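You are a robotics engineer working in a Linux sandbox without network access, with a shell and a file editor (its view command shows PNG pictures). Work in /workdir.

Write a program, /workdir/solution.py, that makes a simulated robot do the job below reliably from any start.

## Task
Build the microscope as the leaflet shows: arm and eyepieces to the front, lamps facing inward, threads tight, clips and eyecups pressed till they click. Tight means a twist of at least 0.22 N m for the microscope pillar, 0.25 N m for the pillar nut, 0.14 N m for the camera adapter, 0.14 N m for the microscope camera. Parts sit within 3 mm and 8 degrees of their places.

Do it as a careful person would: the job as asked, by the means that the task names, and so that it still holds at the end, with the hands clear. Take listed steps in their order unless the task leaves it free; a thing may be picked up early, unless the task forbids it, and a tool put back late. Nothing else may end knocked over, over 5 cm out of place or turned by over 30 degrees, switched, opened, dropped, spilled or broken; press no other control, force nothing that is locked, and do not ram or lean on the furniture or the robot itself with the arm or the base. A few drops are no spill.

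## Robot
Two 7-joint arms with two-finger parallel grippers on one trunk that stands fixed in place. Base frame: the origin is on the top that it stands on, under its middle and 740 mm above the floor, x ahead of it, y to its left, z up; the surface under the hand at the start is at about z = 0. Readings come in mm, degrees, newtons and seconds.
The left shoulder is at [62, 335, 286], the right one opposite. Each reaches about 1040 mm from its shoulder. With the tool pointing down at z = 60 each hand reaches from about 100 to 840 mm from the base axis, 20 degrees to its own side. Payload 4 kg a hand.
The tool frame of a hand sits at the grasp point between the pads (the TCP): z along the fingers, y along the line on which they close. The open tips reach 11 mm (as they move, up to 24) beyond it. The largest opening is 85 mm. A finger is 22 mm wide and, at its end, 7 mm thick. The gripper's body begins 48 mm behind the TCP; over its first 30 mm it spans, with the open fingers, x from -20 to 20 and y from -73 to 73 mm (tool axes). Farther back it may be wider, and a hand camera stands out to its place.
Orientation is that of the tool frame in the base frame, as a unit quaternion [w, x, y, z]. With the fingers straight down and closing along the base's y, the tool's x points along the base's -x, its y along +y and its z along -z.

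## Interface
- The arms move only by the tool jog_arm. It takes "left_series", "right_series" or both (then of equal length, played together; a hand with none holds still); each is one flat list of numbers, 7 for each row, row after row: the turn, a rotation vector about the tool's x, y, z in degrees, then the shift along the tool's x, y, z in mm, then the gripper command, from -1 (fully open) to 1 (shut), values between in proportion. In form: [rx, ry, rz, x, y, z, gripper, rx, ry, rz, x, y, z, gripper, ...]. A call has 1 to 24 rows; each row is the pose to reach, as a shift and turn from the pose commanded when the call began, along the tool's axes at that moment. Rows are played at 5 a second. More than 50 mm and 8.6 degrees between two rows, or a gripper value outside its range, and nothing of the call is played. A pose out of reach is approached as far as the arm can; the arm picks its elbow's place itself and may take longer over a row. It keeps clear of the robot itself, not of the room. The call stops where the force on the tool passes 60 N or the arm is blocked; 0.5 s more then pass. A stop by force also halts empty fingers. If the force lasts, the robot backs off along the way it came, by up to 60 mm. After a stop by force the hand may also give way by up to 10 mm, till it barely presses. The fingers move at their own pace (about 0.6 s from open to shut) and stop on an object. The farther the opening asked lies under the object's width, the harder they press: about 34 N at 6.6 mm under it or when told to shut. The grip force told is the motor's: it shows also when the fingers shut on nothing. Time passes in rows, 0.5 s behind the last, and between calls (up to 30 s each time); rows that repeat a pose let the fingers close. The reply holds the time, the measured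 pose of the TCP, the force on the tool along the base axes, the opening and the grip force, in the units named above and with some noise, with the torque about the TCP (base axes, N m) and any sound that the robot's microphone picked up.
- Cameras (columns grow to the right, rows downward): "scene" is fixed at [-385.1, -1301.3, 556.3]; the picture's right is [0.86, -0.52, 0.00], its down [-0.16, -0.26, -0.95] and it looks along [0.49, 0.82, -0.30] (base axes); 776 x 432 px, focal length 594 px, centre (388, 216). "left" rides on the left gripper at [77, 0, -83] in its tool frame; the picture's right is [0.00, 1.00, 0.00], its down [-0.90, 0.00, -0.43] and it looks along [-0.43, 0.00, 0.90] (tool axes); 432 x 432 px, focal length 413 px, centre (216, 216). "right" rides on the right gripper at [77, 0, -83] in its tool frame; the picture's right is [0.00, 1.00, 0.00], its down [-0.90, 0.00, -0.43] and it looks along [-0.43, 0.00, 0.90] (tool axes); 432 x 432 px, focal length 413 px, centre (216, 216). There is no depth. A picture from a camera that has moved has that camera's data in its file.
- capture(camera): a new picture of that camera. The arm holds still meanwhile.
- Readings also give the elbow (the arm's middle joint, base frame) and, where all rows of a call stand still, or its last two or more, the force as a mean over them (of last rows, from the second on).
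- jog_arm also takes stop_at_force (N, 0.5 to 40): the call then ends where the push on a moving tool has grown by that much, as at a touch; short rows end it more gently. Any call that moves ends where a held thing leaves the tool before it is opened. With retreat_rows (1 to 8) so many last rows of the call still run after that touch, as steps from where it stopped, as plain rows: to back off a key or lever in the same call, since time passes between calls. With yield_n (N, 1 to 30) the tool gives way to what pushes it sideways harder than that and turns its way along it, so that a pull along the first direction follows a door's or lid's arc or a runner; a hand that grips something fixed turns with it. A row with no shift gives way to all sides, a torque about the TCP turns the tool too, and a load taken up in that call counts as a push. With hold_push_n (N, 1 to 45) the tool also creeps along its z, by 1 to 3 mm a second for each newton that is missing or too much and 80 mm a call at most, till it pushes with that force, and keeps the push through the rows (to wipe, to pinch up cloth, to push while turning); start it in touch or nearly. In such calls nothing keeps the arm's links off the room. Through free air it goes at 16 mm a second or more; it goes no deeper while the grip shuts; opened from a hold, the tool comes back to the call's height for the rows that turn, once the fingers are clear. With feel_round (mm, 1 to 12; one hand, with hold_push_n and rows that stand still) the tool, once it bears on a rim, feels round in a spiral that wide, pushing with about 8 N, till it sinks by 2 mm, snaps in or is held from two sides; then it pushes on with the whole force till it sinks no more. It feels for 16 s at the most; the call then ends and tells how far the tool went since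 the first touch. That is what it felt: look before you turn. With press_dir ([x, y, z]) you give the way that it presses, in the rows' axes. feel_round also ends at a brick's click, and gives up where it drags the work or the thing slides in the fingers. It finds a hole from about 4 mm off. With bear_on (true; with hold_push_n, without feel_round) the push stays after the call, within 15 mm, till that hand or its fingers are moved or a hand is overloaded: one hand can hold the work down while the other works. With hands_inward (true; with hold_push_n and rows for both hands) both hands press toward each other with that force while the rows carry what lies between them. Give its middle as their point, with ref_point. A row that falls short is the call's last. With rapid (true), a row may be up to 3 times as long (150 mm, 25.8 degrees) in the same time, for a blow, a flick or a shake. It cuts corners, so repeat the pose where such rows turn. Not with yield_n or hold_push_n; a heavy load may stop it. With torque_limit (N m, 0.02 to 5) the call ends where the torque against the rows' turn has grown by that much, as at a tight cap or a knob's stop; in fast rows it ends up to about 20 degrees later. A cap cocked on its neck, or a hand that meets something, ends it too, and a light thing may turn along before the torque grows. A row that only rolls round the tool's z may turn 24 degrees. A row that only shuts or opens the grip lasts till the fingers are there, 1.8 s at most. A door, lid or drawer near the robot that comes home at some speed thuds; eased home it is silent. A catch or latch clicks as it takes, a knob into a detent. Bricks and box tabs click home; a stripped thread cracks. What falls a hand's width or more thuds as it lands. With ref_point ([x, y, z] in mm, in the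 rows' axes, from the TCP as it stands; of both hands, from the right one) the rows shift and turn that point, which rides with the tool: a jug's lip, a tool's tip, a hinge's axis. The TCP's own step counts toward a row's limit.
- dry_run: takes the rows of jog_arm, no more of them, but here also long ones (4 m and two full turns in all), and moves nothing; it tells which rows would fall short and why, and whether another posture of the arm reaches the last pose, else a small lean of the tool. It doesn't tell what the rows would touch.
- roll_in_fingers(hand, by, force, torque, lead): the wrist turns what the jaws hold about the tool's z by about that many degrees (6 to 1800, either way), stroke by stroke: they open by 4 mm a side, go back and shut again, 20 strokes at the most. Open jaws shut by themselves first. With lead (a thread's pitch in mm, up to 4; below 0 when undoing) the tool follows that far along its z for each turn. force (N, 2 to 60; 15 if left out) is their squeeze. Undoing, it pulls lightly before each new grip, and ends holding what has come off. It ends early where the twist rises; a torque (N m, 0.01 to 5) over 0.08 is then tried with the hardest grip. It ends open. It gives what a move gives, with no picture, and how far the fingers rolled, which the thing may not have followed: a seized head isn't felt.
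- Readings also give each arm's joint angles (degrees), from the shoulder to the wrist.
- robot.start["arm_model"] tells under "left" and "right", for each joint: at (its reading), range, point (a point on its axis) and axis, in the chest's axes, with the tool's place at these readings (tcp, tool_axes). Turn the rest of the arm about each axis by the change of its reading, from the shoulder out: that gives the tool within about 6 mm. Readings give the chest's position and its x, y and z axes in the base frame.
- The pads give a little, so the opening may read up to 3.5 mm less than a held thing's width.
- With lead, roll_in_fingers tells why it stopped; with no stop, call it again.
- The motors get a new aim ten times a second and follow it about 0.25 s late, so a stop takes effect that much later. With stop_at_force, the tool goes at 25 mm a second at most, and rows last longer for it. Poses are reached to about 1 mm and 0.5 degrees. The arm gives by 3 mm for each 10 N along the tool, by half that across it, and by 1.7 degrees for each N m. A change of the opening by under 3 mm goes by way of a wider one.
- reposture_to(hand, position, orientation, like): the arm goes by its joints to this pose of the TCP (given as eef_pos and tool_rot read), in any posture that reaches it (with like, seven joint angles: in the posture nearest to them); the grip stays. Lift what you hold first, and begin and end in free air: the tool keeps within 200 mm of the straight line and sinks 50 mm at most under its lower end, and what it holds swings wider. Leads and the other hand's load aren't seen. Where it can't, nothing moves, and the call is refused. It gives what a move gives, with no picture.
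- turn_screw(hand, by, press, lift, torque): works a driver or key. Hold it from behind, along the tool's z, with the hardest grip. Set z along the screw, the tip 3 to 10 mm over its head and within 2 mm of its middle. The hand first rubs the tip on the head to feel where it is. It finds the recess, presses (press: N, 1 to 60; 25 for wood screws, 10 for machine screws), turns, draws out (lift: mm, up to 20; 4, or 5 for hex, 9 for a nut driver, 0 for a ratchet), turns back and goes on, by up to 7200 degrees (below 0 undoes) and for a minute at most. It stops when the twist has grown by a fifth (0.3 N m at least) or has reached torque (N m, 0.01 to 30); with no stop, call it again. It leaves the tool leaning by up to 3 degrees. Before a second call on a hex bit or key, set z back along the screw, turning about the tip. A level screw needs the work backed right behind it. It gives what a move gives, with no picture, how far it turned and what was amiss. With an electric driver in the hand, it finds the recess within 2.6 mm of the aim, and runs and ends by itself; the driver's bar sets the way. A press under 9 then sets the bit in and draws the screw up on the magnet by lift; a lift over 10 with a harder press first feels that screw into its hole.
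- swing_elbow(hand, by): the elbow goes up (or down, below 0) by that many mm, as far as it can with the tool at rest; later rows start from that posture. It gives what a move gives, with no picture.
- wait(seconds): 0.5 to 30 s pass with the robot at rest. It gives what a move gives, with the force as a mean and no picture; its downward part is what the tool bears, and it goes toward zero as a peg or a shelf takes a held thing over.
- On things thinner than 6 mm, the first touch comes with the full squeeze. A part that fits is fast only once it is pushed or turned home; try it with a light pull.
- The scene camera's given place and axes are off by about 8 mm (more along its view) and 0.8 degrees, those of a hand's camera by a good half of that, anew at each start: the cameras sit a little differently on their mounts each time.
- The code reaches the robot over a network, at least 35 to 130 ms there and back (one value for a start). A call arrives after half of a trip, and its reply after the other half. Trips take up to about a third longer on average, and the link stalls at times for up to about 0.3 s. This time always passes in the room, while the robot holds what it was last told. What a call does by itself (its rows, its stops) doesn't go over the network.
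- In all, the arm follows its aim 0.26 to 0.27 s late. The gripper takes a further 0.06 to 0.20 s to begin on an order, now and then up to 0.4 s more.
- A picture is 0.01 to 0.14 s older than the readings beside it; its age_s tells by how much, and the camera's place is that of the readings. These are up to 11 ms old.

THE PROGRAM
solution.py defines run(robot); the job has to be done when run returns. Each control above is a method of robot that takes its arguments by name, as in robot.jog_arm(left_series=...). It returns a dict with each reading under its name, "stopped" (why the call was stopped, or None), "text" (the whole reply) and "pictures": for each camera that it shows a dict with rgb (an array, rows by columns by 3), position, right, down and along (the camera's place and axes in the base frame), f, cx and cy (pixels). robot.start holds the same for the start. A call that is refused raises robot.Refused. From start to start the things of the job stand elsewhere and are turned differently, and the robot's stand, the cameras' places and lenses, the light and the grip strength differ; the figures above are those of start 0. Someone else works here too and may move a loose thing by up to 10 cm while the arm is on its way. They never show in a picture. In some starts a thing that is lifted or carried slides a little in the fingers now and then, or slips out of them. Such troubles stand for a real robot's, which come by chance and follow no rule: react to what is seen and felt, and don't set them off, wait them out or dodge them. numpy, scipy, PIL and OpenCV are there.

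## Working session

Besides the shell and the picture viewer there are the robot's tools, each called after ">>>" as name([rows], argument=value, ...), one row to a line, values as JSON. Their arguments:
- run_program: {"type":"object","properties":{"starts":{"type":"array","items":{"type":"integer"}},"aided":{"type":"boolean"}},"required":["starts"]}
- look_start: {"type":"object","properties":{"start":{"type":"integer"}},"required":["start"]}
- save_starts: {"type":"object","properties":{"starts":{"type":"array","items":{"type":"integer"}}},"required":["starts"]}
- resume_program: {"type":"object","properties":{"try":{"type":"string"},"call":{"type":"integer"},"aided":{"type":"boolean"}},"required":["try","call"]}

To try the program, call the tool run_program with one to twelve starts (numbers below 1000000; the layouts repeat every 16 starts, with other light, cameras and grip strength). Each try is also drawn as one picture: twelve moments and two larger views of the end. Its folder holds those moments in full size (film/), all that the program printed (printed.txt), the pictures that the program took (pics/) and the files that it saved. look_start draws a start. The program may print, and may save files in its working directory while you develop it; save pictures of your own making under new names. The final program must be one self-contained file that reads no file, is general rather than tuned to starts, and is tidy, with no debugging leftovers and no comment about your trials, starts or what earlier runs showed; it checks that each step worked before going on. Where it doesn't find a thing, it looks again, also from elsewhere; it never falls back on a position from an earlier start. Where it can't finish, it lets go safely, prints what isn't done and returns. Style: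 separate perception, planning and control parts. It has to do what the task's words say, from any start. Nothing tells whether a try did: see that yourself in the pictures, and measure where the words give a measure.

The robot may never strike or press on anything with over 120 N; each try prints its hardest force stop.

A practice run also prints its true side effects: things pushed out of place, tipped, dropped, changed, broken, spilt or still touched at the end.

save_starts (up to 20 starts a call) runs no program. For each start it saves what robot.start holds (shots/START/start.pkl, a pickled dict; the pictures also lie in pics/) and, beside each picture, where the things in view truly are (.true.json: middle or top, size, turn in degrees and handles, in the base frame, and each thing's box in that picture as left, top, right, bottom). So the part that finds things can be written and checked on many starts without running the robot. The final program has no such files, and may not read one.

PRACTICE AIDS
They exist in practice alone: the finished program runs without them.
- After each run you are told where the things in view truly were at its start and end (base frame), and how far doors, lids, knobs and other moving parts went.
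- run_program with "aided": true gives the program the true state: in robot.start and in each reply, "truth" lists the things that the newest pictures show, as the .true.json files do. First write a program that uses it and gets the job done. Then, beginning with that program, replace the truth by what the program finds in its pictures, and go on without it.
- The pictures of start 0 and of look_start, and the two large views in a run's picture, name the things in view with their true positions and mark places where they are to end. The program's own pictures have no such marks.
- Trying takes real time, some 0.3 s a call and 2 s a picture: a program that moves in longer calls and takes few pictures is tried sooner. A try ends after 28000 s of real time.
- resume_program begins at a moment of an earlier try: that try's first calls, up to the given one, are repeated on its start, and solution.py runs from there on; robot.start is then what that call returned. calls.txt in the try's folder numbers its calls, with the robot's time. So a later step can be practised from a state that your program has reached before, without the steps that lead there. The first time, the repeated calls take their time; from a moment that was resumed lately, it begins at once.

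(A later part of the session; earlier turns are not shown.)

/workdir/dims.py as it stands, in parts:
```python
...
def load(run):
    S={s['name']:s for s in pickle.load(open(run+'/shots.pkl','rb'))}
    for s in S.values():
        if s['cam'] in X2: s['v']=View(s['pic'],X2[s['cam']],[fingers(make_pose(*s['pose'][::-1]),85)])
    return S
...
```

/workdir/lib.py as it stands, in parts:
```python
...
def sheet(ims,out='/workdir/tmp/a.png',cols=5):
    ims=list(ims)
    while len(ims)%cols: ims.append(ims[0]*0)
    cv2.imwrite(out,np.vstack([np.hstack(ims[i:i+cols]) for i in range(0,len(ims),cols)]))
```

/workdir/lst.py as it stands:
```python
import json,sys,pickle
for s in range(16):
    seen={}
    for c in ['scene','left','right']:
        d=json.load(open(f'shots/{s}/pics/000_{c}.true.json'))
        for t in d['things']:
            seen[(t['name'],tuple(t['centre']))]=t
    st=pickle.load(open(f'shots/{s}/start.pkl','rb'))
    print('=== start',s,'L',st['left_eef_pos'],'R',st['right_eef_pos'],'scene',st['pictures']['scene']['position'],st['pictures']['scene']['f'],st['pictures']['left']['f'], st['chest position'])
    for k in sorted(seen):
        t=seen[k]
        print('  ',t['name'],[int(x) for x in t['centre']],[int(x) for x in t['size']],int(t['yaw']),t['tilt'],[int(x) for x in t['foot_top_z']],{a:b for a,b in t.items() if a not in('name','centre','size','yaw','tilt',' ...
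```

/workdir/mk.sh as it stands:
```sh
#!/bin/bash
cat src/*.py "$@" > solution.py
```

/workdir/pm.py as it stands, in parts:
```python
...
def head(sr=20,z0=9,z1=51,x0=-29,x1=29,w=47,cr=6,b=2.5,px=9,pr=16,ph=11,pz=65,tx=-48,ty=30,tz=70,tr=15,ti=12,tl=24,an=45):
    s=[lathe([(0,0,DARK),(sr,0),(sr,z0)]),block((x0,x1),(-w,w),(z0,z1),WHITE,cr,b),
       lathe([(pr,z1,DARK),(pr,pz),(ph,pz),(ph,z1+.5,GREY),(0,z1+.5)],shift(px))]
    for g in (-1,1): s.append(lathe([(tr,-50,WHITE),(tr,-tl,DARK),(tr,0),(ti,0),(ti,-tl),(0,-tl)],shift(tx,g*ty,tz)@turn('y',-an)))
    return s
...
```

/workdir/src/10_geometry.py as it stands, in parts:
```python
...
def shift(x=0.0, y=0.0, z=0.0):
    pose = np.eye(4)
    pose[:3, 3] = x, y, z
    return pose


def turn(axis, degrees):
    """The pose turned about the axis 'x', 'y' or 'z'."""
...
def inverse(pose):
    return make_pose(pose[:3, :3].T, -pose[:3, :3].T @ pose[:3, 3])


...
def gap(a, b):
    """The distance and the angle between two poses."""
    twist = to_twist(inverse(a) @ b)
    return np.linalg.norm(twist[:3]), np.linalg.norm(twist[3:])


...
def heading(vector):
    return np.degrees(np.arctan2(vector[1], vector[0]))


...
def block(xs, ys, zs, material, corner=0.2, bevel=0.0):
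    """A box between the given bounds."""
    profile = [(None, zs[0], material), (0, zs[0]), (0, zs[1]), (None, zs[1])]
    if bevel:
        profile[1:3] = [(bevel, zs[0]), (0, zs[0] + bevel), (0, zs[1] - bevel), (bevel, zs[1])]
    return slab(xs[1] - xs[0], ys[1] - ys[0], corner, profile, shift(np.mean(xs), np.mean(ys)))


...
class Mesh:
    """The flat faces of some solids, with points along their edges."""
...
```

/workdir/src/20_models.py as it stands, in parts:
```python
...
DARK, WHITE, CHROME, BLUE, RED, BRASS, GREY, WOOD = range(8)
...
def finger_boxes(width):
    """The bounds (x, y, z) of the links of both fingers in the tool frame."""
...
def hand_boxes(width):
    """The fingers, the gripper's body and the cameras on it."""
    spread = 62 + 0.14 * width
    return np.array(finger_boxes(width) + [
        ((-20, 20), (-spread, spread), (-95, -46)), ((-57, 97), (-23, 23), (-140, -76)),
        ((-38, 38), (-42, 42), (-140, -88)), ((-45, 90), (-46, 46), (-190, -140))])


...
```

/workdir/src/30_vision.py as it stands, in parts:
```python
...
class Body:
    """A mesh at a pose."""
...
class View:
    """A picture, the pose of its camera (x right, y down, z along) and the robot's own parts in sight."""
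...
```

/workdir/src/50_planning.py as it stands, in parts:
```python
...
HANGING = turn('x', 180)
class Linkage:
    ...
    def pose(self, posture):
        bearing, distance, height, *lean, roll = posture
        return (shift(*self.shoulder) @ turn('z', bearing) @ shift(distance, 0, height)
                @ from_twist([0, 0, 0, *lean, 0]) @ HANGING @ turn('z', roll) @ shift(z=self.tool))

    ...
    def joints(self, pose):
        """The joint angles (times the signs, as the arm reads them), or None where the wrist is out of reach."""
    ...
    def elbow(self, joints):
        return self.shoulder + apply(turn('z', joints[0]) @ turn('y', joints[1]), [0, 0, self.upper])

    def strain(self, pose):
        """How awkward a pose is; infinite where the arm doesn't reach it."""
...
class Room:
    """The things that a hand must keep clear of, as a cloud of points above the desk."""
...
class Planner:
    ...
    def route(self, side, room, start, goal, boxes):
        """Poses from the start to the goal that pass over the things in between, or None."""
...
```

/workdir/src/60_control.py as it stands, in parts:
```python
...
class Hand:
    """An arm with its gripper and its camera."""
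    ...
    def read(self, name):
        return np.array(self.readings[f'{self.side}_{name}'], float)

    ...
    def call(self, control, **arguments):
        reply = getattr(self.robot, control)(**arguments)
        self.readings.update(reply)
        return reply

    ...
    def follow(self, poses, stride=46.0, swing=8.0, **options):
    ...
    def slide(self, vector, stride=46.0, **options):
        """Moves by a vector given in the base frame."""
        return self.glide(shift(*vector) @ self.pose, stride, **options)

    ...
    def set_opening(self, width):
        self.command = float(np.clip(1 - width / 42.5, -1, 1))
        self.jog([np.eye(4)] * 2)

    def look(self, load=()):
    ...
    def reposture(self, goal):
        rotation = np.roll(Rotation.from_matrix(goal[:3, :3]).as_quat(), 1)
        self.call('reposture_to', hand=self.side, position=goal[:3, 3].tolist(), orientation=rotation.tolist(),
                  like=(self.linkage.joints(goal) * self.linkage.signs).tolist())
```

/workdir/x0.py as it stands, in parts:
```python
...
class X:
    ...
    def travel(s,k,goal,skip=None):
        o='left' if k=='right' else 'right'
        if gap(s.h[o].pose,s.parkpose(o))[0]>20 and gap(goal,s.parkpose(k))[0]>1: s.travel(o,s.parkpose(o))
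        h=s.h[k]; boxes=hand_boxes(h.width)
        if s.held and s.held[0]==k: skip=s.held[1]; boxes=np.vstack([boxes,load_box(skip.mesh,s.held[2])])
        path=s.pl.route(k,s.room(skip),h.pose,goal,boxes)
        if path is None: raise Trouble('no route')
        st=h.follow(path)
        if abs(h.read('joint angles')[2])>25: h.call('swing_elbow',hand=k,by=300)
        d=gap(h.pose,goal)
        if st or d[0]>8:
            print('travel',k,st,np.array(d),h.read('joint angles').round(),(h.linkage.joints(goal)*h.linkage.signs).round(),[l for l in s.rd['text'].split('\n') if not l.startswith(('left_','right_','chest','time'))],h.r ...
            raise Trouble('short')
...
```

```bash
cd /workdir
ls runs/006_start2 | head -30; python3 cal.py runs/007_start2 2>&1 | cut -c1-400; ls runs/007_start2/*.pkl; cat e2.py | head -50
```

```text
cal_left0.png
cal_left1.png
cal_left2.png
cal_left3.png
cal_left4.png
cal_left5.png
cal_left6.png
cal_left7.png
cal_right0.png
cal_right1.png
cal_right2.png
cal_right3.png
cal_right4.png
cal_right5.png
cal_right6.png
cal_right7.png
calls.txt
film
film.png
pics
printed.txt
shots.pkl
solution.py
Traceback (most recent call last):
  File "/workdir/cal.py", line 67, in <module>
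    S=pickle.load(open(sys.argv[1]+'/shots.pkl','rb'))
                  ~~~~^^^^^^^^^^^^^^^^^^^^^^^^^^^^^^^
FileNotFoundError: [Errno 2] No such file or directory: 'runs/007_start2/shots.pkl'
np.set_printoptions(precision=1,suppress=True)
def run(robot):
    d=Dev3(robot)
    for h,sg in (('left',1),('right',-1)):
        d.repo(h,np.array([300,sg*450,400.]),tilt(180,0))
    def show(h,name,p,az,w,dist=200,dz=0,views=(0,),top=None,tl=0):
        sg=1 if h=='left' else -1; v='right' if h=='left' else 'left'
        p=np.array(p,float); R=tilt(az,0); g=1-(w+22)/42.5; g=max(g,-1)
        d.grip[h]=g; d.go(h,np.array([p[0],p[1],300]),R); d.move(h,p+[0,0,40],R); d.move(h,p+[0,0,30],R); d.rest(); d.move(h,p,R); d.rest()
        d.grip[h]=1; d.jog(h,[[0,0,0,0,0,0,1]]*5); pg,Rg=d.pose(h); f0=d.rest()[h+'_mean force']; d.cap(h,name+'_held')
        d.move(h,p+[0,0,40],R); f=d.rest(1)[h+'_mean force']; print(name,'width',d.last[h+'_width'],d.last[h+'_finger_force'],'at',pg,'f0',f0,'weight',f)
        d.move(h,[p[0],p[1],330],R)
        P=np.array([380,0,340.]); c=P+[0,0,-dz]
        d.go(v,*camR(c+[0,-sg*dist,0],c,[0,0,1]))
        for i,a in enumerate(views):
            d.go(h,P,tilt(180+sg*(90-a),0)); d.shot(v,f'{name}_{i}'); d.shots[-1].update(other=d.pose(h),grasp=(pg,Rg))
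        Rt=Rx(-sg*50)@tilt(180+sg*90,0); d.go(h,c-Rt[:,2]*dz,Rt); d.shot(v,f'{name}_u'); d.shots[-1].update(other=d.pose(h),grasp=(pg,Rg))
        d.go(h,P,tilt(180+sg*90,0))
        d.go(h,np.array([p[0],p[1],330]),R); d.move(h,p+[0,0,40],R); d.move(h,pg+[0,0,30],R); d.rest(); d.move(h,pg+[0,0,6],R);d.rest()
        r=d.move(h,pg-[0,0,1],R,stop_at_force=5,step=2)
        d.grip[h]=g; d.jog(h,[[0,0,0,0,0,0,g]]*4); d.move(h,[p[0],p[1],300],R); d.save()
    h='left'
    show(h,'disc',[265,267,28],175,58,dz=12)
    show(h,'clip',[262.5,217-0,41],175,12,dz=22,dist=170,views=(0,90)) if 0 else None
    u=Rz(-95)[:,1]; c=np.array([261,199,0])-18*u*np.sign(u[0])*-1
    show(h,'clip',[c[0],c[1],41],175,12,dz=22,dist=170,views=(0,90))
    show(h,'collar',[340,253,26],180,38,dz=12)
    show(h,'nut',[174,237,26],180,40,dz=12)
    show(h,'lamp',[435.5,276.5,50],88,16,dz=5,views=(0,90))
    show(h,'zoom',[148,75,100],110,59,dz=45,dist=220)
    show(h,'arm',[447,151,65],180,50,dz=35,dist=290,views=(0,90))
    show(h,'pillar',[631,204,190],180,25,dz=150,dist=220)
    d.go(h,np.array([300,300,400.]),tilt(180,0))
    d.go('right',np.array([300,-400,400.]),tilt(180,0))
    h='right'
    def tr(n): return [t for t in d.r.capture(camera='scene')['truth'] if t['name']==n][-1]
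    show(h,'eyep',[245,-193,55],180,30,dz=25)
    show(h,'cup',[229,-307,28],180,36,dz=15,dist=180)
    show(h,'adapter',[326,-341,42],180,32,dz=20)
    show(h,'camera',[411,-361,50],161,48,dz=25)
    show(h,'sleeve',[484,-243,104],100,34,dz=50)
    t=tr('viewing head'); c=np.array(t['centre'])+Rz(t['yaw'])[:,1]*22
    show(h,'head',[c[0],c[1],68],t['yaw']+90,34,dz=30,dist=220,views=(0,90))ls: cannot access 'runs/007_start2/*.pkl': No such file or directory
```

```bash
cd /workdir && python3 cal.py runs/006_start2 2>&1 | cut -c1-420; ls -la runs/007_start2/pics | head; ls tmp; ls runs/*/shots.pkl
```

```text
0 1166 [-3.18 -2.71 11.42  0.16 -0.41  0.11] 0.311
1 1262 [-3.06 -3.07 12.51  0.12 -0.42 -0.  ] 0.297
2 1252 [-3.02 -3.1  12.56  0.12 -0.43 -0.03] 0.294
[(0, 1, 43, [0.35, -0.02]), (0, 2, 45, [-0.15, -0.12]), (0, 3, 42, [-0.05, -0.65]), (0, 4, 49, [-0.18, -0.02]), (0, 5, 48, [-0.25, -0.02]), (0, 6, 50, [0.1, -0.18]), (0, 7, 41, [0.91, 0.06]), (1, 2, 44, [-0.63, -0.06]), (1, 3, 47, [-0.33, -0.46]), (1, 4, 47, [-0.5, 0.01]), (1, 5, 47, [-0.53, -0.04]), (1, 6, 51, [-0.33, -0.2])]
extra [-2.286 -2.192  7.619  0.229 -0.513 -0.189  1.875  0.016] 0.2867130222229832
plane free [-3.32 -3.04  0.92  0.15 -0.41 -0.18  1.72] 0.23539255306241103
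offsets free [-3.04 -3.85 -0.08  0.06 -0.43 -0.12] 0.14235876521331084 [[-0.2, 0.1], [0.2, -0.2], [-0.1, 0.3], [-0.1, -0.6], [-0.3, 0.1], [-0.4, 0.1], [0.4, -0.3], [0.6, 0.3]]
10.608697414398193
0 986 [-0.41 -1.    8.32  0.14 -0.02  0.03] 0.205
1 1002 [-0.41 -0.99  8.38  0.14 -0.03 -0.  ] 0.201
2 1012 [-0.4  -0.98  8.34  0.14 -0.03 -0.01] 0.2
[(0, 1, 37, [0.01, 0.21]), (0, 2, 37, [0.27, 0.47]), (0, 3, 40, [-0.05, 0.13]), (0, 4, 39, [-0.14, 0.15]), (0, 5, 40, [0.02, 0.1]), (0, 6, 39, [-0.37, -0.02]), (0, 7, 38, [0.09, 0.28]), (1, 2, 28, [0.26, 0.21]), (1, 3, 33, [-0.07, -0.09]), (1, 4, 35, [-0.15, -0.07]), (1, 5, 35, [0.03, -0.14]), (1, 6, 36, [-0.38, -0.24])]
extra [-0.409 -0.993  7.767  0.143 -0.026 -0.025  0.349 -0.002] 0.20025233251411123
plane free [-0.35 -1.47  7.31  0.1  -0.03 -0.02  0.61] 0.16679110966445876
offsets free [-0.94 -0.85 10.49  0.16  0.05  0.  ] 0.07226583760815652 [[0.0, -0.1], [0.0, 0.1], [0.4, 0.2], [-0.2, -0.1], [-0.0, 0.0], [0.0, -0.2], [-0.3, -0.3], [0.0, 0.2]]
9.317121028900146
total 4388
drwxr-xr-x 2 agent agent   4096 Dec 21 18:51 .
drwxr-xr-x 4 agent agent   4096 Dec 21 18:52 ..
-rw-r--r-- 1 agent agent    189 Jan  1  1970 000_left.json
-rw-r--r-- 1 agent agent 239611 Jan  1  1970 000_left.png
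-rw-r--r-- 1 agent agent    193 Jan  1  1970 000_right.json
-rw-r--r-- 1 agent agent 241808 Jan  1  1970 000_right.png
-rw-r--r-- 1 agent agent    195 Jan  1  1970 000_scene.json
-rw-r--r-- 1 agent agent 519235 Jan  1  1970 000_scene.png
-rw-r--r-- 1 agent agent    189 Jan  1  1970 008_left.json
a.png
b.png
leaf0.png
leaf1.png
leaf2.png
scenes0.png
scenes1.png
runs/003_start1/shots.pkl
runs/004_start1/shots.pkl
runs/005_start2/shots.pkl
runs/006_start2/shots.pkl
runs/008_start2/shots.pkl
runs/009_start2/shots.pkl
```

```bash
cd /workdir && python3 - <<'E'
import cv2,numpy as np
ims=[cv2.resize(cv2.imread(f'runs/007_start2/cal_{h}{i}.png'),(216,216),interpolation=cv2.INTER_AREA) for h in('left','right') for i in range(7)]
cv2.imwrite('tmp/a.png',np.vstack([np.hstack(ims[:7]),np.hstack(ims[7:])]))
E
sed -n '/^def run/,$p' runs/007_start2/solution.py; cat runs/007_start2/printed.txt | cut -c1-300 | head -30
```

```text
def run(robot):
    d=Dev3(robot)
    def rep(h,p,R):
        pp,RR=d.pose(h); print(h,'t',d.last['time'],'err',pp-p,Rot.from_matrix(RR@R.T).as_rotvec(degrees=True),'q',d.q(h))
    for h,sg in (('left',1),('right',-1)):
        p=np.array([300,sg*450,400.]);R=tilt(180,0)
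        d.repo(h,p,R)
    for h,sg,c in (('left',1,[480,360,0.]),('right',-1,[330,-290,0.])):
        c=np.array(c)
        for i,(dx,dy,z,az) in enumerate([(0,0,480,180),(100,0,300,180),(0,120,320,130),(0,-120,320,230),(-80,-120,400,260),(0,0,330,100),(150,0,400,200)]):
            p,R=camR(c+[dx,dy,z],c,Rz(az)[:,0])
            d.go(h,p,R)
            if i==2:
                rep(h,p,R)
                for k in range(5): d.rest(); rep(h,p,R)
            d.shot(h,f'cal_{h}{i}')
        p=np.array([250,sg*600,400.]);R=tilt(180+sg*50,0)
        if h=='left': d.go(h,p,R)
    h='right'; R=tilt(180,0); p=np.array([400,-270,60.])
    d.go(h,p+[0,0,250],R); d.go(h,p+[-10,0,100],tilt(90,0));p=np.array([400,-280,50.]);R=tilt(90,0)
    d.go(h,p+[0,0,250],R); d.go(h,[350,-430,300],R); p=np.array([350,-470,50.]); R=tilt(180,0); d.go(h,p+[0,0,200],R)
    for g in (-1,-0.5,0,0.5,0.75,1):
        d.move(h,p-[0,0,15],R,g=g); d.jog(h,[[0,0,0,0,0,0,g]]*4); z0=d.pose(h)[0][2]
        r=d.jog(h,[[0,0,0,0,0,1.5*(i+1),g] for i in range(22)],stop_at_force=3)
        r2=d.rest(1)
        print(g,r['right_width'],z0,r['right_eef_pos'],r['right_ft_force'],r['stopped'],r2['right_eef_pos'],r2['right_mean force'])
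    print(r['text'])
    d.move(h,p+[0,0,100],R,g=-1)
    for k in range(8):
        p0,R0=d.pose(h); d.jog(h,[[0,0,0,0.3,0,0,-1]]); a=d.pose(h)[0]; d.rest(); print(a-p0,d.pose(h)[0]-p0)
    p=np.array([420,-60,330.]); R=tilt(180,0); d.go(h,p,R)
    for i,(az,g) in enumerate([(180,-1),(90,-1),(90,1),(90,0)]):
        d.grip[h]=g; d.go(h,p,tilt(az,0)); d.jog(h,[[0,0,0,0,0,0,g]]*4)
        if i==0: d.repo('left',*camR(np.array([420,300,380.]),[420,-60,400],[0,0,-1]))
        d.shot('left',f'grip{i}'); d.shots[-1]['other']=d.pose(h); d.cap(h,f'own{i}')
    d.save()
left t 23.9 err [ 1.8 -1.1 -1. ] [ 0.2 -0.2  0. ] q [-70.3  36.3 -36.2 100.5 -24.2  61.6  96.8]
left t 25.0 err [ 1.6 -1.5 -0.3] [ 0.1 -0.1  0.1] q [-70.2  36.2 -36.2 100.4 -24.2  61.8  96.6]
left t 26.1 err [ 1.6 -1.5 -0.3] [ 0.1 -0.1  0.1] q [-70.2  36.2 -36.2 100.4 -24.2  61.8  96.6]
left t 27.3 err [ 1.6 -1.5 -0.3] [ 0.1 -0.1  0.1] q [-70.2  36.2 -36.2 100.4 -24.2  61.8  96.6]
left t 28.4 err [ 1.6 -1.5 -0.3] [ 0.1 -0.1  0.1] q [-70.2  36.2 -36.2 100.4 -24.2  61.8  96.6]
left t 29.5 err [ 1.6 -1.5 -0.3] [ 0.1 -0.1  0.1] q [-70.2  36.2 -36.2 100.4 -24.2  61.8  96.6]
right t 70.7 err [ 1.5  0.  -1. ] [ 0.2 -0.4 -0.2] q [  54.5   23.9  -13.2  115.4   36.2   77.4 -133.2]
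right t 71.8 err [ 1.4 -0.1 -1.1] [ 0.2 -0.2 -0.1] q [  54.4   23.9  -13.2  115.4   36.2   77.4 -133. ]
right t 72.9 err [ 1.4 -0.1 -1.1] [ 0.2 -0.2 -0.1] q [  54.4   23.9  -13.2  115.4   36.2   77.4 -133. ]
right t 74.0 err [ 1.4 -0.1 -1.1] [ 0.2 -0.2 -0.1] q [  54.4   23.9  -13.2  115.4   36.2   77.4 -133. ]
right t 75.1 err [ 1.4 -0.1 -1.1] [ 0.2 -0.2 -0.1] q [  54.4   23.9  -13.2  115.4   36.2   77.4 -133. ]
right t 76.3 err [ 1.4 -0.1 -1.1] [ 0.2 -0.2 -0.1] q [  54.4   23.9  -13.2  115.4   36.2   77.4 -133. ]
-1 85.1 30.7 [349.4, -470.7, 10.9] [0.0, -0.4, 0.6] stopped in row 18 (right hand): the force on the tool changed by as much as was asked; the commanded pose now lies on the row's line, as far along as the tool got [349.4, -470.8, 10.9] [-0.03, 0.08, 0.75]
-0.5 64.7 35.9 [350.6, -469.7, 17.9] [0.1, -0.7, 0.4] stopped in row 13 (right hand): the force on the tool changed by as much as was asked; the commanded pose now lies on the row's line, as far along as the tool got [350.4, -469.6, 17.9] [0.21, -0.06, 0.4]
0 42.1 35.3 [349.0, -469.4, 22.3] [0.4, -0.2, 1.5] stopped in row 11 (right hand): the force on the tool changed by as much as was asked; the commanded pose now lies on the row's line, as far along as the tool got [349.1, -469.6, 22.3] [-0.07, 0.12, 0.18]
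0.5 21.4 34.9 [351.2, -469.0, 24.3] [-0.4, -0.4, 0.5] stopped in row 8 (right hand): the force on the tool changed by as much as was asked; the commanded pose now lies on the row's line, as far along as the tool got [351.3, -469.1, 24.3] [-0.16, 0.18, 0.2]
0.75 10.3 35.0 [350.2, -470.8, 24.3] [-0.5, -0.5, 0.5] stopped in row 10 (right hand): the force on the tool changed by as much as was asked; the commanded pose now lies on the row's line, as far along as the tool got [350.2, -470.8, 24.3] [0.08, -0.09, 0.15]
1 0.0 34.5 [349.4, -469.4, 23.8] [0.5, 0.1, 0.6] stopped in row 9 (right hand): the force on the tool changed by as much as was asked; the commanded pose now lies on the row's line, as far along as the tool got [348.2, -468.9, 23.9] [-0.1, -0.07, 0.17]
time: 156.5
left_eef_pos: [247.5, 599.1, 398.4]
left_tool_rot: [0.0, 0.907, 0.422, 0.0]
left_ft_force: [-0.2, 0.3, 0.8]
left_torque: [0.01, 0.01, 0.02]
left_width: 85.3
left_finger_force: 0.2
left_joint angles: [-30.1, 1.3, 26.3, 88.6, -0.6, 90.3, 6.4]
left_elbow: [65.7, 340.2, 705.9]
right_eef_pos: [349.4, -469.4, 23.8]
right_tool_rot: [0.004, 1.0, -0.001, -0.001]
right_ft_force: [0.5, 0.1, 0.6]
```

View /workdir/tmp/a.png

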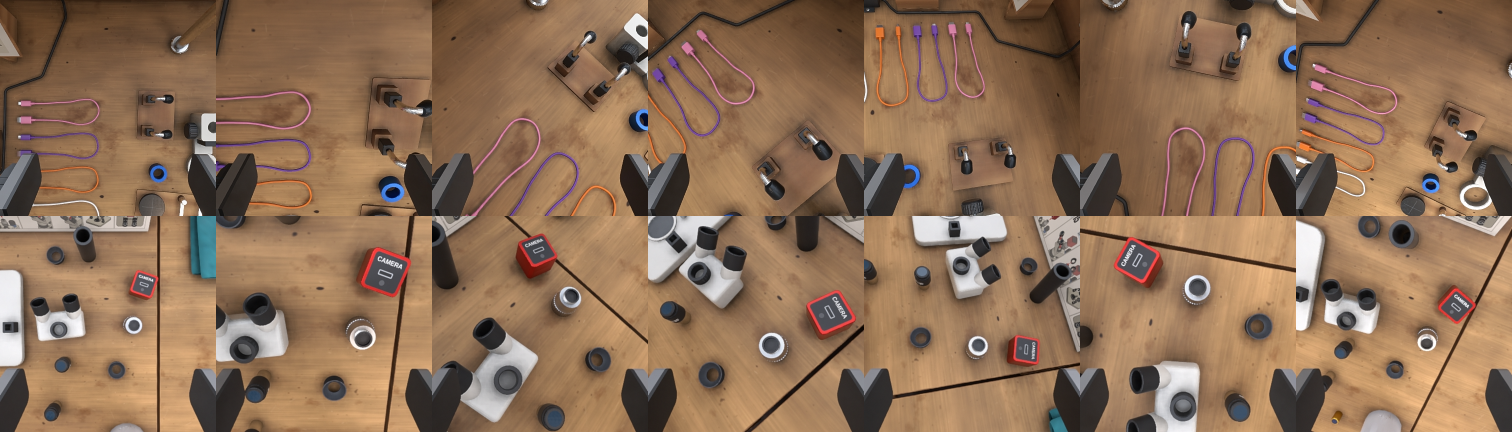

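```bash
cd /workdir && python3 lst.py | cut -c1-330 | head -40; python3 - <<'E'
import pickle,numpy as np
np.set_printoptions(precision=0,suppress=True)
for i in range(16):
    s=pickle.load(open(f'shots/{i}/start.pkl','rb'))
    print(i,s['left_eef_pos'],np.array(s['left_joint angles']),s['right_eef_pos'],np.array(s['right_joint angles']),round(s['pictures']['left']['f']),round(s['pictures']['right']['f']),s['pictures']['left']['rgb'].shape[0])
E
```

```text
=== start 0 L [542.0, 38.9, 336.6] R [305.1, -725.4, 282.0] scene [ -385.1 -1301.3   556.3] 593.5 413.3 [-0.2, -0.1, 285.9]
   camera adapter [495, -368, 22] [40, 40, 44] 89 0 [0, 44] 
   eyecup [298, -361, 9] [36, 36, 17] -116 0 [0, 17] 
   eyepiece [275, -283, 26] [30, 30, 52] -118 0 [0, 52] 
   focus arm [397, 51, 30] [94, 158, 60] -90 0 [0, 60] 
   microscope base [381, -108, 21] [180, 210, 42] -87 0 [0, 42] 
   microscope camera [175, -348, 23] [48, 48, 45] 168 0 [0, 45] 
   microscope pillar [471, -252, 106] [41, 41, 211] -134 0 [0, 211] 
   pillar nut [658, 114, 10] [40, 40, 20] 150 0 [0, 20] 
   relay lens [169, -416, 13] [20, 20, 26] 135 0 [0, 26] 
   riser sleeve [636, 32, 52] [34, 34, 104] 0 0 [0, 104] 
   side lamp [425, 214, 13] [45, 19, 84] 79 90 [3, 23] 
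   stage clip [159, 127, 17] [12, 48, 19] -123 0 [7, 26] 
   stage clip [182, 162, 17] [12, 48, 19] -123 0 [7, 26] 
   stage disc [217, 220, 16] [58, 58, 8] -123 0 [12, 20] 
   viewing head [382, -269, 40] [94, 88, 81] -90 0 [0, 81] 
   zoom body [63, -160, 50] [59, 59, 100] 108 0 [0, 100] 
=== start 1 L [374.1, -41.4, 267.3] R [419.0, -624.9, 258.7] scene [ -266.7 -1024.    446.7] 593.5 413.3 [0.1, 0.1, 285.7]
   camera adapter [266, -597, 22] [40, 40, 44] -114 0 [0, 44] 
   eyepiece [116, -439, 26] [30, 30, 52] -63 0 [0, 52] 
   eyepiece [209, -490, 26] [30, 30, 52] -127 0 [0, 52] 
   focus arm [391, -113, 30] [94, 158, 60] -90 0 [0, 60] 
   microscope base [288, -266, 21] [180, 210, 42] -90 0 [0, 42] 
   microscope camera [434, -508, 23] [48, 48, 45] 15 0 [0, 45] 
   microscope pillar [518, -4, 106] [41, 41, 211] 166 0 [0, 211] 
   pillar nut [520, 63, 10] [40, 40, 20] 172 0 [0, 20] 
   relay lens [228, -439, 13] [20, 20, 26] 138 0 [0, 26] 
   riser sleeve [446, -258, 52] [34, 34, 104] 17 0 [0, 104] 
   side lamp [363, 8, 45] [45, 19, 84] -90 3 [3, 88] 
   side lamp [433, 8, 45] [45, 19, 84] -90 3 [3, 88] 
   stage clip [95, -93, 17] [12, 48, 19] -106 0 [7, 26] 
   stage clip [107, -52, 17] [12, 48, 19] -106 0 [7, 26] 
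   stage disc [124, 14, 16] [58, 58, 8] -106 0 [12, 20] 
   viewing head [338, -441, 40] [94, 88, 81] 94 0 [0, 81] 
=== start 2 L [453.1, 78.8, 317.6] R [398.4, -370.1, 340.8] scene [  50.  -811.7  393.9] 567.5 413.3 [0.1, 0.2, 285.9]
   camera adapter [326, -341, 22] [40, 40, 44] -179 0 [0, 44] 
   eyepiece [145, -172, 26] [30, 30, 52] -83 0 [0, 52] 
   eyepiece [245, -193, 26] [30, 30, 52] -76 0 [0, 52] 
   focus arm [397, 151, 30] [94, 158, 60] -90 0 [0, 60] 
   microscope base [341, -9, 21] [180, 210, 42] -89 0 [0, 42] 
0 [542.0, 38.9, 336.6] [ 25.  37. -15.  49.   9.  94. 144.] [305.1, -725.4, 282.0] [ -68.   24.  -14.   82.    6.   75. -127.] 413 413 432
1 [374.1, -41.4, 267.3] [ 38.  27. -18.  80.   8.  74. 123.] [419.0, -624.9, 258.7] [ -31.   24.   12.   86.   -5.   71. -136.] 413 413 432
2 [453.1, 78.8, 317.6] [ 21.  23. -18.  77.   7.  81. 142.] [398.4, -370.1, 340.8] [108. -36.  74.  97.  35.  93. 144.] 413 413 432
3 [543.3, -10.8, 309.4] [ 32.  42.  -8.  46.   6.  93. 142.] [207.7, -781.6, 273.3] [-53.  26.  29.  82. -13.  75. -97.] 413 413 432
4 [539.0, -68.5, 314.6] [ 36.  49. -16.  31.  12. 101. 136.] [357.5, -541.4, 336.5] [ -16.    8.   23.   94.   -3.   80. -141.] 413 413 432
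5 [453.4, -76.9, 352.0] [ 47.  37.   4.  46.  -2.  97. 136.] [170.1, -662.3, 332.2] [ -56.    6.   18.   96.   -2.   78. -106.] 413 413 432
6 [488.7, 237.7, 272.7] [-23.  29. -56.  88.  24.  76. 145.] [433.7, -152.4, 344.4] [ -4.  19. -42.  82.  12.  84. 143.] 413 413 432
7 [543.2, -11.0, 331.8] [ 32.  42.  -8.  40.   6.  98. 142.] [207.7, -781.6, 277.6] [-55.  25.  26.  82. -11.  76. -98.] 413 413 432
8 [543.0, -17.0, 289.0] [ 32.  42.  -8.  48.   6.  90. 141.] [455.9, -604.9, 309.2] [ -18.   25.   28.   76.  -11.   82. -135.] 413 413 432
9 [376.2, -14.0, 277.0] [ 34.  25. -20.  82.   9.  75. 125.] [418.2, -467.3, 329.6] [  21.   13.   53.   92.  -11.   80. -146.] 413 413 432
10 [452.4, -83.2, 281.0] [ 51.  38.  10.  58.  -6.  85. 138.] [170.8, -662.4, 336.6] [ -56.    5.   18.   96.   -2.   79. -106.] 413 413 432
11 [427.3, 169.6, 312.2] [ -2.  16. -34.  90.   9.  77. 147.] [422.3, -181.9, 312.2] [-13.  17. -47.  91.  13.  77. 145.] 413 413 432
12 [451.8, 85.2, 290.2] [ 14.  24. -28.  81.  11.  77. 138.] [460.2, -289.3, 317.0] [-43.  35. -84.  88.  35.  88. 139.] 413 413 432
13 [372.7, -51.1, 252.9] [ 48.  28.  -4.  80.   2.  72. 128.] [67.3, -680.2, 351.2] [-70.   5.  22.  93.  -2.  82. -89.] 413 413 432
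14 [539.8, -61.8, 302.0] [ 40.  47.   4.  36.  -3.  97. 142.] [446.8, -605.4, 250.5] [ -22.   26.   20.   85.   -9.   71. -136.] 413 413 432
15 [448.0, 103.5, 307.1] [ 14.  22. -24.  82.   9.  79. 142.] [377.3, -262.9, 338.4] [121. -31.  74. 100.  30.  89. 130.] 413 413 432
```

```bash
cd /workdir && cat > s1.py <<'E'
import pickle
np.set_printoptions(precision=1,suppress=True,linewidth=160)
def camera_pose(target, distance, azimuth, slant):
    return shift(*target) @ turn('z', azimuth) @ turn('y', slant) @ shift(z=distance) @ HANGING @ turn('z', 90)
def run(robot):
    rd=dict(robot.start); H={k:Hand(robot,rd,k) for k in('left','right')}
    pl=Planner({k:h.linkage for k,h in H.items()}); room=Room([np.array([[0,0,0.]])])
    park={'left':[35,330,400,0,0,0],'right':[-80,400,380,0,0,0]}
    out=[]; mount={}
    for k,h in H.items():
        mount[k]=inverse(h.pose)@View(robot.start['pictures'][k]).told
        h.slide([0,0,390-h.pose[2,3]])
    for k in('right','left'):
        try: H[k].reposture(H[k].linkage.pose(park[k]))
        except robot.Refused as e: print('REFUSED',k,e)
        print(k,H[k].read('joint angles'),rd['time'])
    def travel(k,goal):
        h=H[k]; st=h.follow(pl.route(k,room,h.pose,goal,hand_boxes(85)))
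        d=gap(h.pose,goal); e=np.linalg.norm(h.read('elbow')-h.linkage.elbow(h.linkage.joints(goal)))
        if st or d[0]>8 or e>60: print('travel',k,st,np.array(d),round(e),h.read('joint angles').round(),[l[:150] for l in rd['text'].split('\n') if 'short' in l])
        if e>60: h.call('swing_elbow',hand=k,by=300)
    for k,ys in (('left',(290,100,-90)),('right',(-850,-660,-470,-280))):
        h=H[k]; h.set_opening(0); print('grip',k,h.read('finger_force'),h.width); h.command=-1.
        for r,y in enumerate(ys):
            cols=[(130,22,-45),(330,10,0),(530,0,45)][::1 if r%2==0 else -1]
            for x,slant,roll in cols:
                b=heading(np.array([x,y])-h.linkage.shoulder[:2])
                c=[]
                for dr in (0,-20,20,-45,45,-70,70):
                    for dist in (470,430):
                        T=camera_pose([x,y,0],dist,b+roll*(1 if r%2 else -1)+dr,slant)@inverse(mount[k])
                        c.append((h.linkage.strain(T)+abs(dr)/100+(470-dist)/200,T))
                cost,T=min(c,key=lambda a:a[0])
                if cost>2: print('skip',x,y,cost); continue
                travel(k,T); v=h.look()
                out.append(dict(side=k,rgb=v.rgb,told=v.told,pose=v.told,f=v.focal,hand=h.pose,width=h.width,joints=h.read('joint angles'),elbow=h.read('elbow')))
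        travel(k,h.linkage.pose(park[k]))
    pickle.dump(dict(views=out,start={k:v for k,v in robot.start.items()}),open('survey.pkl','wb')); print('t',rd['time'])
E
./mk.sh s1.py; python3 - <<'E'
exec(open('/workdir/lib.py').read())
exec(open('/workdir/s1.py').read())
s=pickle.load(open('/workdir/shots/0/start.pkl','rb'))
h=Hand(type('R',(),{'start':s})(),s,'left'); m=inverse(h.pose)@View(s['pictures']['left']).told; print(m)
print(camera_pose([300,0,0],400,0,25.5)@inverse(m))
E
```

```text
[[  0.   -0.9  -0.4  77.1]
 [  1.    0.    0.    0. ]
 [ -0.   -0.4   0.9 -83.8]
 [  0.    0.    0.    1. ]]
[[  1.   -0.   -0.  395.1]
 [ -0.   -1.    0.    0.2]
 [ -0.   -0.   -1.  277.3]
 [  0.    0.    0.    1. ]]
```

>>> run_program(starts=[16,21,25,29])

```text
start 16: the program ran to its end; ended at 117 s after 83 calls; force stops 0; side effects: none; picture: runs/027_start16/film.png
truly, at the start (base frame, mm): microscope base middle [381.0, -108.0, 21.0], turned -87.0 degrees; stage disc middle [217.0, 220.0, 16.0], turned -123.0 degrees; side lamp middle [359.0, 208.0, 45.0], turned -82.0 degrees; side lamp middle [425.0, 214.0, 13.0], turned 79.0 degrees; riser sleeve middle [636.0, 32.0, 52.0], turned 0.0 degrees; focus arm middle [397.0, 51.0, 30.0], turned -90.0 degrees; pillar collar middle [207.0, -20.0, 10.0], turned 107.0 degrees; viewing head middle [382.0, -269.0, 40.0], turned -90.0 degrees; relay lens middle [169.0, -416.0, 13.0], turned 135.0 degrees; eyepiece middle [275.0, -283.0, 26.0], turned -118.0 degrees; eyepiece middle [133.0, -260.0, 26.0], turned -60.0 degrees; stage clip middle [182.0, 162.0, 17.0], turned -123.0 degrees; stage clip middle [159.0, 127.0, 17.0], turned -123.0 degrees; microscope pillar middle [471.0, -252.0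, 106.0], turned -134.0 degrees; pillar nut middle [658.0, 114.0, 10.0], turned 150.0 degrees; camera adapter middle [495.0, -368.0, 22.0], turned 89.0 degrees
truly, at the end (base frame, mm): microscope base middle [381.0, -108.0, 21.0], turned -87.0 degrees; side lamp middle [359.0, 208.0, 45.0], turned -82.0 degrees; side lamp middle [425.0, 214.0, 13.0], turned 79.0 degrees; riser sleeve middle [636.0, 32.0, 52.0], turned 0.0 degrees; focus arm middle [397.0, 51.0, 30.0], turned -90.0 degrees; pillar collar middle [207.0, -20.0, 10.0], turned 107.0 degrees; viewing head middle [382.0, -269.0, 40.0], turned -90.0 degrees; relay lens middle [169.0, -416.0, 13.0], turned 135.0 degrees; eyepiece middle [275.0, -283.0, 26.0], turned -118.0 degrees; eyepiece middle [133.0, -260.0, 26.0], turned -60.0 degrees; microscope pillar middle [471.0, -252.0, 106.0], turned -134.0 degrees; pillar nut middle [658.0, 114.0, 10.0], turned 150.0 degrees; camera adapter middle [495.0, -368.0, 22.0], turned 89.0 degrees; microscope camera middle [175.0, -348.0, 23.0], turned 168.0 degrees; eyecup middle [298.0, -361.0, 9.0], turned -116.0 degrees; eyecup middle [391.0, -373.0, 9.0], turned -89.0 degrees
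right [-82.5  12.2  -3.1  83.6   0.8  84.4  -0.4] 10.0
left [-25.2   2.   10.4  91.8  -0.3  86.3   0.9] 17.9
grip left 18.3 0.1
travel left None [1.8 0.3] 64 [ 73.  18.  43.  85.   8.  66. -54.] []
travel left None [4.5 0.3] 62 [ 15.  32. -27.  62.  -6.  73.  52.] []
grip right 19.9 0.2
travel right None [2.3 0.5] 60 [-49.  13. -46.  91. -12.  65.  60.] []
travel right None [1.7 0.3] 75 [-16. -23. -16. 115.  -5.  84.  -8.] []
t 117.2

start 21: the program ran to its end; ended at 114 s after 81 calls; force stops 0; side effects: none; picture: runs/027_start21/film.png
truly, at the start (base frame, mm): microscope base middle [347.0, -354.0, 21.0], turned -92.0 degrees; stage disc middle [212.0, -55.0, 16.0], turned -126.0 degrees; side lamp middle [373.0, -47.0, 45.0], turned -91.0 degrees; side lamp middle [443.0, -49.0, 45.0], turned -91.0 degrees; riser sleeve middle [300.0, -542.0, 52.0], turned -91.0 degrees; focus arm middle [397.0, -199.0, 30.0], turned -90.0 degrees; pillar collar middle [566.0, -177.0, 10.0], turned 102.0 degrees; zoom body middle [133.0, -502.0, 50.0], turned 149.0 degrees; viewing head middle [393.0, -539.0, 40.0], turned 178.0 degrees; relay lens middle [267.0, -490.0, 13.0], turned 62.0 degrees; eyepiece middle [227.0, -553.0, 26.0], turned -101.0 degrees; eyepiece middle [188.0, -624.0, 26.0], turned -126.0 degrees; stage clip middle [174.0, -112.0, 17.0], turned -126.0 degrees; stage clip middle [176.0, -145.0, 9.0], turned 54.0 degrees; microscope pillar middle [588.0, -51.0, 106.0], turned 36.0 degrees; pillar nut middle [161.0, -358.0, 10.0], turned 137.0 degrees
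truly, at the end (base frame, mm): microscope base middle [347.0, -354.0, 21.0], turned -92.0 degrees; stage disc middle [212.0, -55.0, 16.0], turned -126.0 degrees; side lamp middle [373.0, -47.0, 45.0], turned -91.0 degrees; side lamp middle [443.0, -49.0, 45.0], turned -91.0 degrees; riser sleeve middle [300.0, -542.0, 52.0], turned -91.0 degrees; focus arm middle [397.0, -199.0, 30.0], turned -90.0 degrees; pillar collar middle [566.0, -177.0, 10.0], turned 102.0 degrees; zoom body middle [133.0, -502.0, 50.0], turned 149.0 degrees; viewing head middle [393.0, -539.0, 40.0], turned 178.0 degrees; relay lens middle [267.0, -490.0, 13.0], turned 62.0 degrees; eyepiece middle [227.0, -553.0, 26.0], turned -101.0 degrees; eyepiece middle [188.0, -624.0, 26.0], turned -126.0 degrees; stage clip middle [174.0, -112.0, 17.0], turned -126.0 degrees; stage clip middle [176.0, -145.0, 9.0], turned 54.0 degrees; microscope pillar middle [588.0, -51.0, 106.0], turned 36.0 degrees; pillar nut middle [161.0, -358.0, 10.0], turned 137.0 degrees
right [-80.8  12.1  -0.6  83.7   0.1  84.4   0.1] 10.7
left [-25.8   1.9  10.1  91.9  -0.6  86.2   1.1] 18.0
grip left 17.2 0.0
grip right 19.7 0.0
travel right None [0.9 0.3] 100 [-45. -17. -38. 108. -16.  71.  21.] []
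travel right None [1.3 0.1] 137 [-34. -26. -24. 115. -10.  85.   4.] []
t 114.4

start 25: the program ran to its end; ended at 114 s after 81 calls; force stops 0; side effects: none; picture: runs/027_start25/film.png
truly, at the start (base frame, mm): microscope base middle [151.0, -173.0, 21.0], turned 91.0 degrees; side lamp middle [421.0, 109.0, 13.0], turned 77.0 degrees; side lamp middle [445.0, 121.0, 45.0], turned -82.0 degrees; riser sleeve middle [338.0, -276.0, 52.0], turned 3.0 degrees; focus arm middle [395.0, -62.0, 30.0], turned -84.0 degrees; pillar collar middle [562.0, -71.0, 10.0], turned -12.0 degrees; zoom body middle [171.0, -503.0, 50.0], turned -40.0 degrees; viewing head middle [355.0, -383.0, 40.0], turned -66.0 degrees; relay lens middle [454.0, -324.0, 13.0], turned -86.0 degrees; eyepiece middle [185.0, -418.0, 26.0], turned -113.0 degrees; eyepiece middle [252.0, -400.0, 26.0], turned -92.0 degrees; stage clip middle [236.0, 41.0, 17.0], turned -86.0 degrees; stage clip middle [254.0, -6.0, 17.0], turned -14.0 degrees; microscope pillar middle [404.0, -220.0, 106.0], turned -88.0 degrees; pillar nut middle [563.0, 74.0, 10.0], turned -118.0 degrees; camera adapter middle [338.0, -541.0, 22.0], turned 88.0 degrees
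truly, at the end (base frame, mm): microscope base middle [151.0, -173.0, 21.0], turned 91.0 degrees; side lamp middle [421.0, 109.0, 13.0], turned 77.0 degrees; side lamp middle [445.0, 121.0, 45.0], turned -82.0 degrees; riser sleeve middle [338.0, -276.0, 52.0], turned 3.0 degrees; focus arm middle [395.0, -62.0, 30.0], turned -84.0 degrees; pillar collar middle [562.0, -71.0, 10.0], turned -12.0 degrees; zoom body middle [171.0, -503.0, 50.0], turned -40.0 degrees; viewing head middle [355.0, -383.0, 40.0], turned -66.0 degrees; relay lens middle [454.0, -324.0, 13.0], turned -86.0 degrees; eyepiece middle [185.0, -418.0, 26.0], turned -113.0 degrees; eyepiece middle [252.0, -400.0, 26.0], turned -92.0 degrees; stage clip middle [254.0, -6.0, 17.0], turned -14.0 degrees; microscope pillar middle [404.0, -220.0, 106.0], turned -88.0 degrees; pillar nut middle [563.0, 74.0, 10.0], turned -118.0 degrees; camera adapter middle [338.0, -541.0, 22.0], turned 88.0 degrees; microscope camera middle [440.0, -545.0, 23.0], turned -26.0 degrees
right [-80.3  12.    0.   83.8  -0.2  84.3   0.2] 11.0
left [-27.    2.    8.7  91.7  -0.3  86.3   0.6] 18.7
grip left 18.3 0.0
grip right 19.3 0.0
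travel right None [1.4 0.2] 101 [-45. -16. -38. 108. -16.  71.  21.] []
travel right None [1.3 0.1] 133 [-34. -26. -24. 115. -10.  86.   3.] []
t 114.0

start 29: the program ran to its end; ended at 117 s after 86 calls; force stops 0; side effects: none; picture: runs/027_start29/film.png
truly, at the start (base frame, mm): microscope base middle [166.0, -570.0, 21.0], turned 107.0 degrees; stage disc middle [170.0, -207.0, 16.0], turned -52.0 degrees; side lamp middle [375.0, -220.0, 45.0], turned -79.0 degrees; side lamp middle [417.0, -204.0, 13.0], turned -12.0 degrees; riser sleeve middle [589.0, -372.0, 52.0], turned -141.0 degrees; focus arm middle [445.0, -375.0, 30.0], turned -95.0 degrees; pillar collar middle [567.0, -161.0, 10.0], turned -51.0 degrees; zoom body middle [317.0, -858.0, 50.0], turned 159.0 degrees; viewing head middle [440.0, -678.0, 40.0], turned -155.0 degrees; relay lens middle [237.0, -721.0, 13.0], turned -22.0 degrees; eyepiece middle [337.0, -723.0, 26.0], turned -121.0 degrees; eyepiece middle [197.0, -785.0, 26.0], turned -95.0 degrees; stage clip middle [268.0, -318.0, 5.0], turned 50.0 degrees; microscope pillar middle [405.0, -531.0, 106.0], turned -26.0 degrees; pillar nut middle [586.0, -281.0, 10.0], turned -165.0 degrees; camera adapter middle [459.0, -784.0, 22.0], turned 83.0 degrees
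truly, at the end (base frame, mm): microscope base middle [166.0, -570.0, 21.0], turned 107.0 degrees; stage disc middle [170.0, -207.0, 16.0], turned -52.0 degrees; side lamp middle [375.0, -220.0, 45.0], turned -79.0 degrees; side lamp middle [417.0, -204.0, 13.0], turned -12.0 degrees; riser sleeve middle [589.0, -372.0, 52.0], turned -141.0 degrees; focus arm middle [445.0, -375.0, 30.0], turned -95.0 degrees; pillar collar middle [567.0, -161.0, 10.0], turned -51.0 degrees; zoom body middle [317.0, -858.0, 50.0], turned 159.0 degrees; viewing head middle [440.0, -678.0, 40.0], turned -155.0 degrees; relay lens middle [237.0, -721.0, 13.0], turned -22.0 degrees; eyepiece middle [337.0, -723.0, 26.0], turned -121.0 degrees; eyepiece middle [197.0, -785.0, 26.0], turned -95.0 degrees; stage clip middle [214.0, -259.0, 17.0], turned -52.0 degrees; stage clip middle [268.0, -318.0, 5.0], turned 50.0 degrees; microscope pillar middle [405.0, -531.0, 106.0], turned -26.0 degrees; pillar nut middle [586.0, -281.0, 10.0], turned -165.0 degrees
right [-81.   12.1  -0.9  83.7   0.   84.3   0.2] 7.3
left [-27.8   2.    7.8  91.7  -0.3  86.2   0.6] 14.8
grip left 19.7 0.0
travel left None [0.7 0.2] 71 [-20. -23. -14. 115.  -5.  84.  -8.] []
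grip right 19.9 0.0
travel right None [2.4 0.6] 113 [-48. -18. -39. 108. -17.  70.  23.] []
travel right None [2.4 0.4] 143 [-37. -26. -25. 115. -11.  86.   4.] []
t 116.7
```

```bash
cd /workdir && cat > sv.py <<'E'
exec(open('/workdir/lib.py').read())
def load_survey(run):
    d=pickle.load(open(f'/workdir/runs/{run}/survey.pkl','rb')); out=[]
    for q in d['views']:
        T=q['told']; v=View(dict(rgb=q['rgb'],position=T[:3,3],right=T[:3,0],down=T[:3,1],along=T[:3,2],f=q['f'],cx=216,cy=216))
        v.own_parts=[Body(Mesh([block(*b,DARK) for b in finger_boxes(q['width'])]),q['hand'])]; v.side=q['side']; v.d=q; out.append(v)
    return out,d['start']
if __name__=='__main__':
    V,_=load_survey(sys.argv[1]); sheet([cv2.resize(v.rgb[...,::-1],(260,260),interpolation=cv2.INTER_AREA) for v in V],cols=6)
E
python3 sv.py 027_start29
```

```text
(no output)
```

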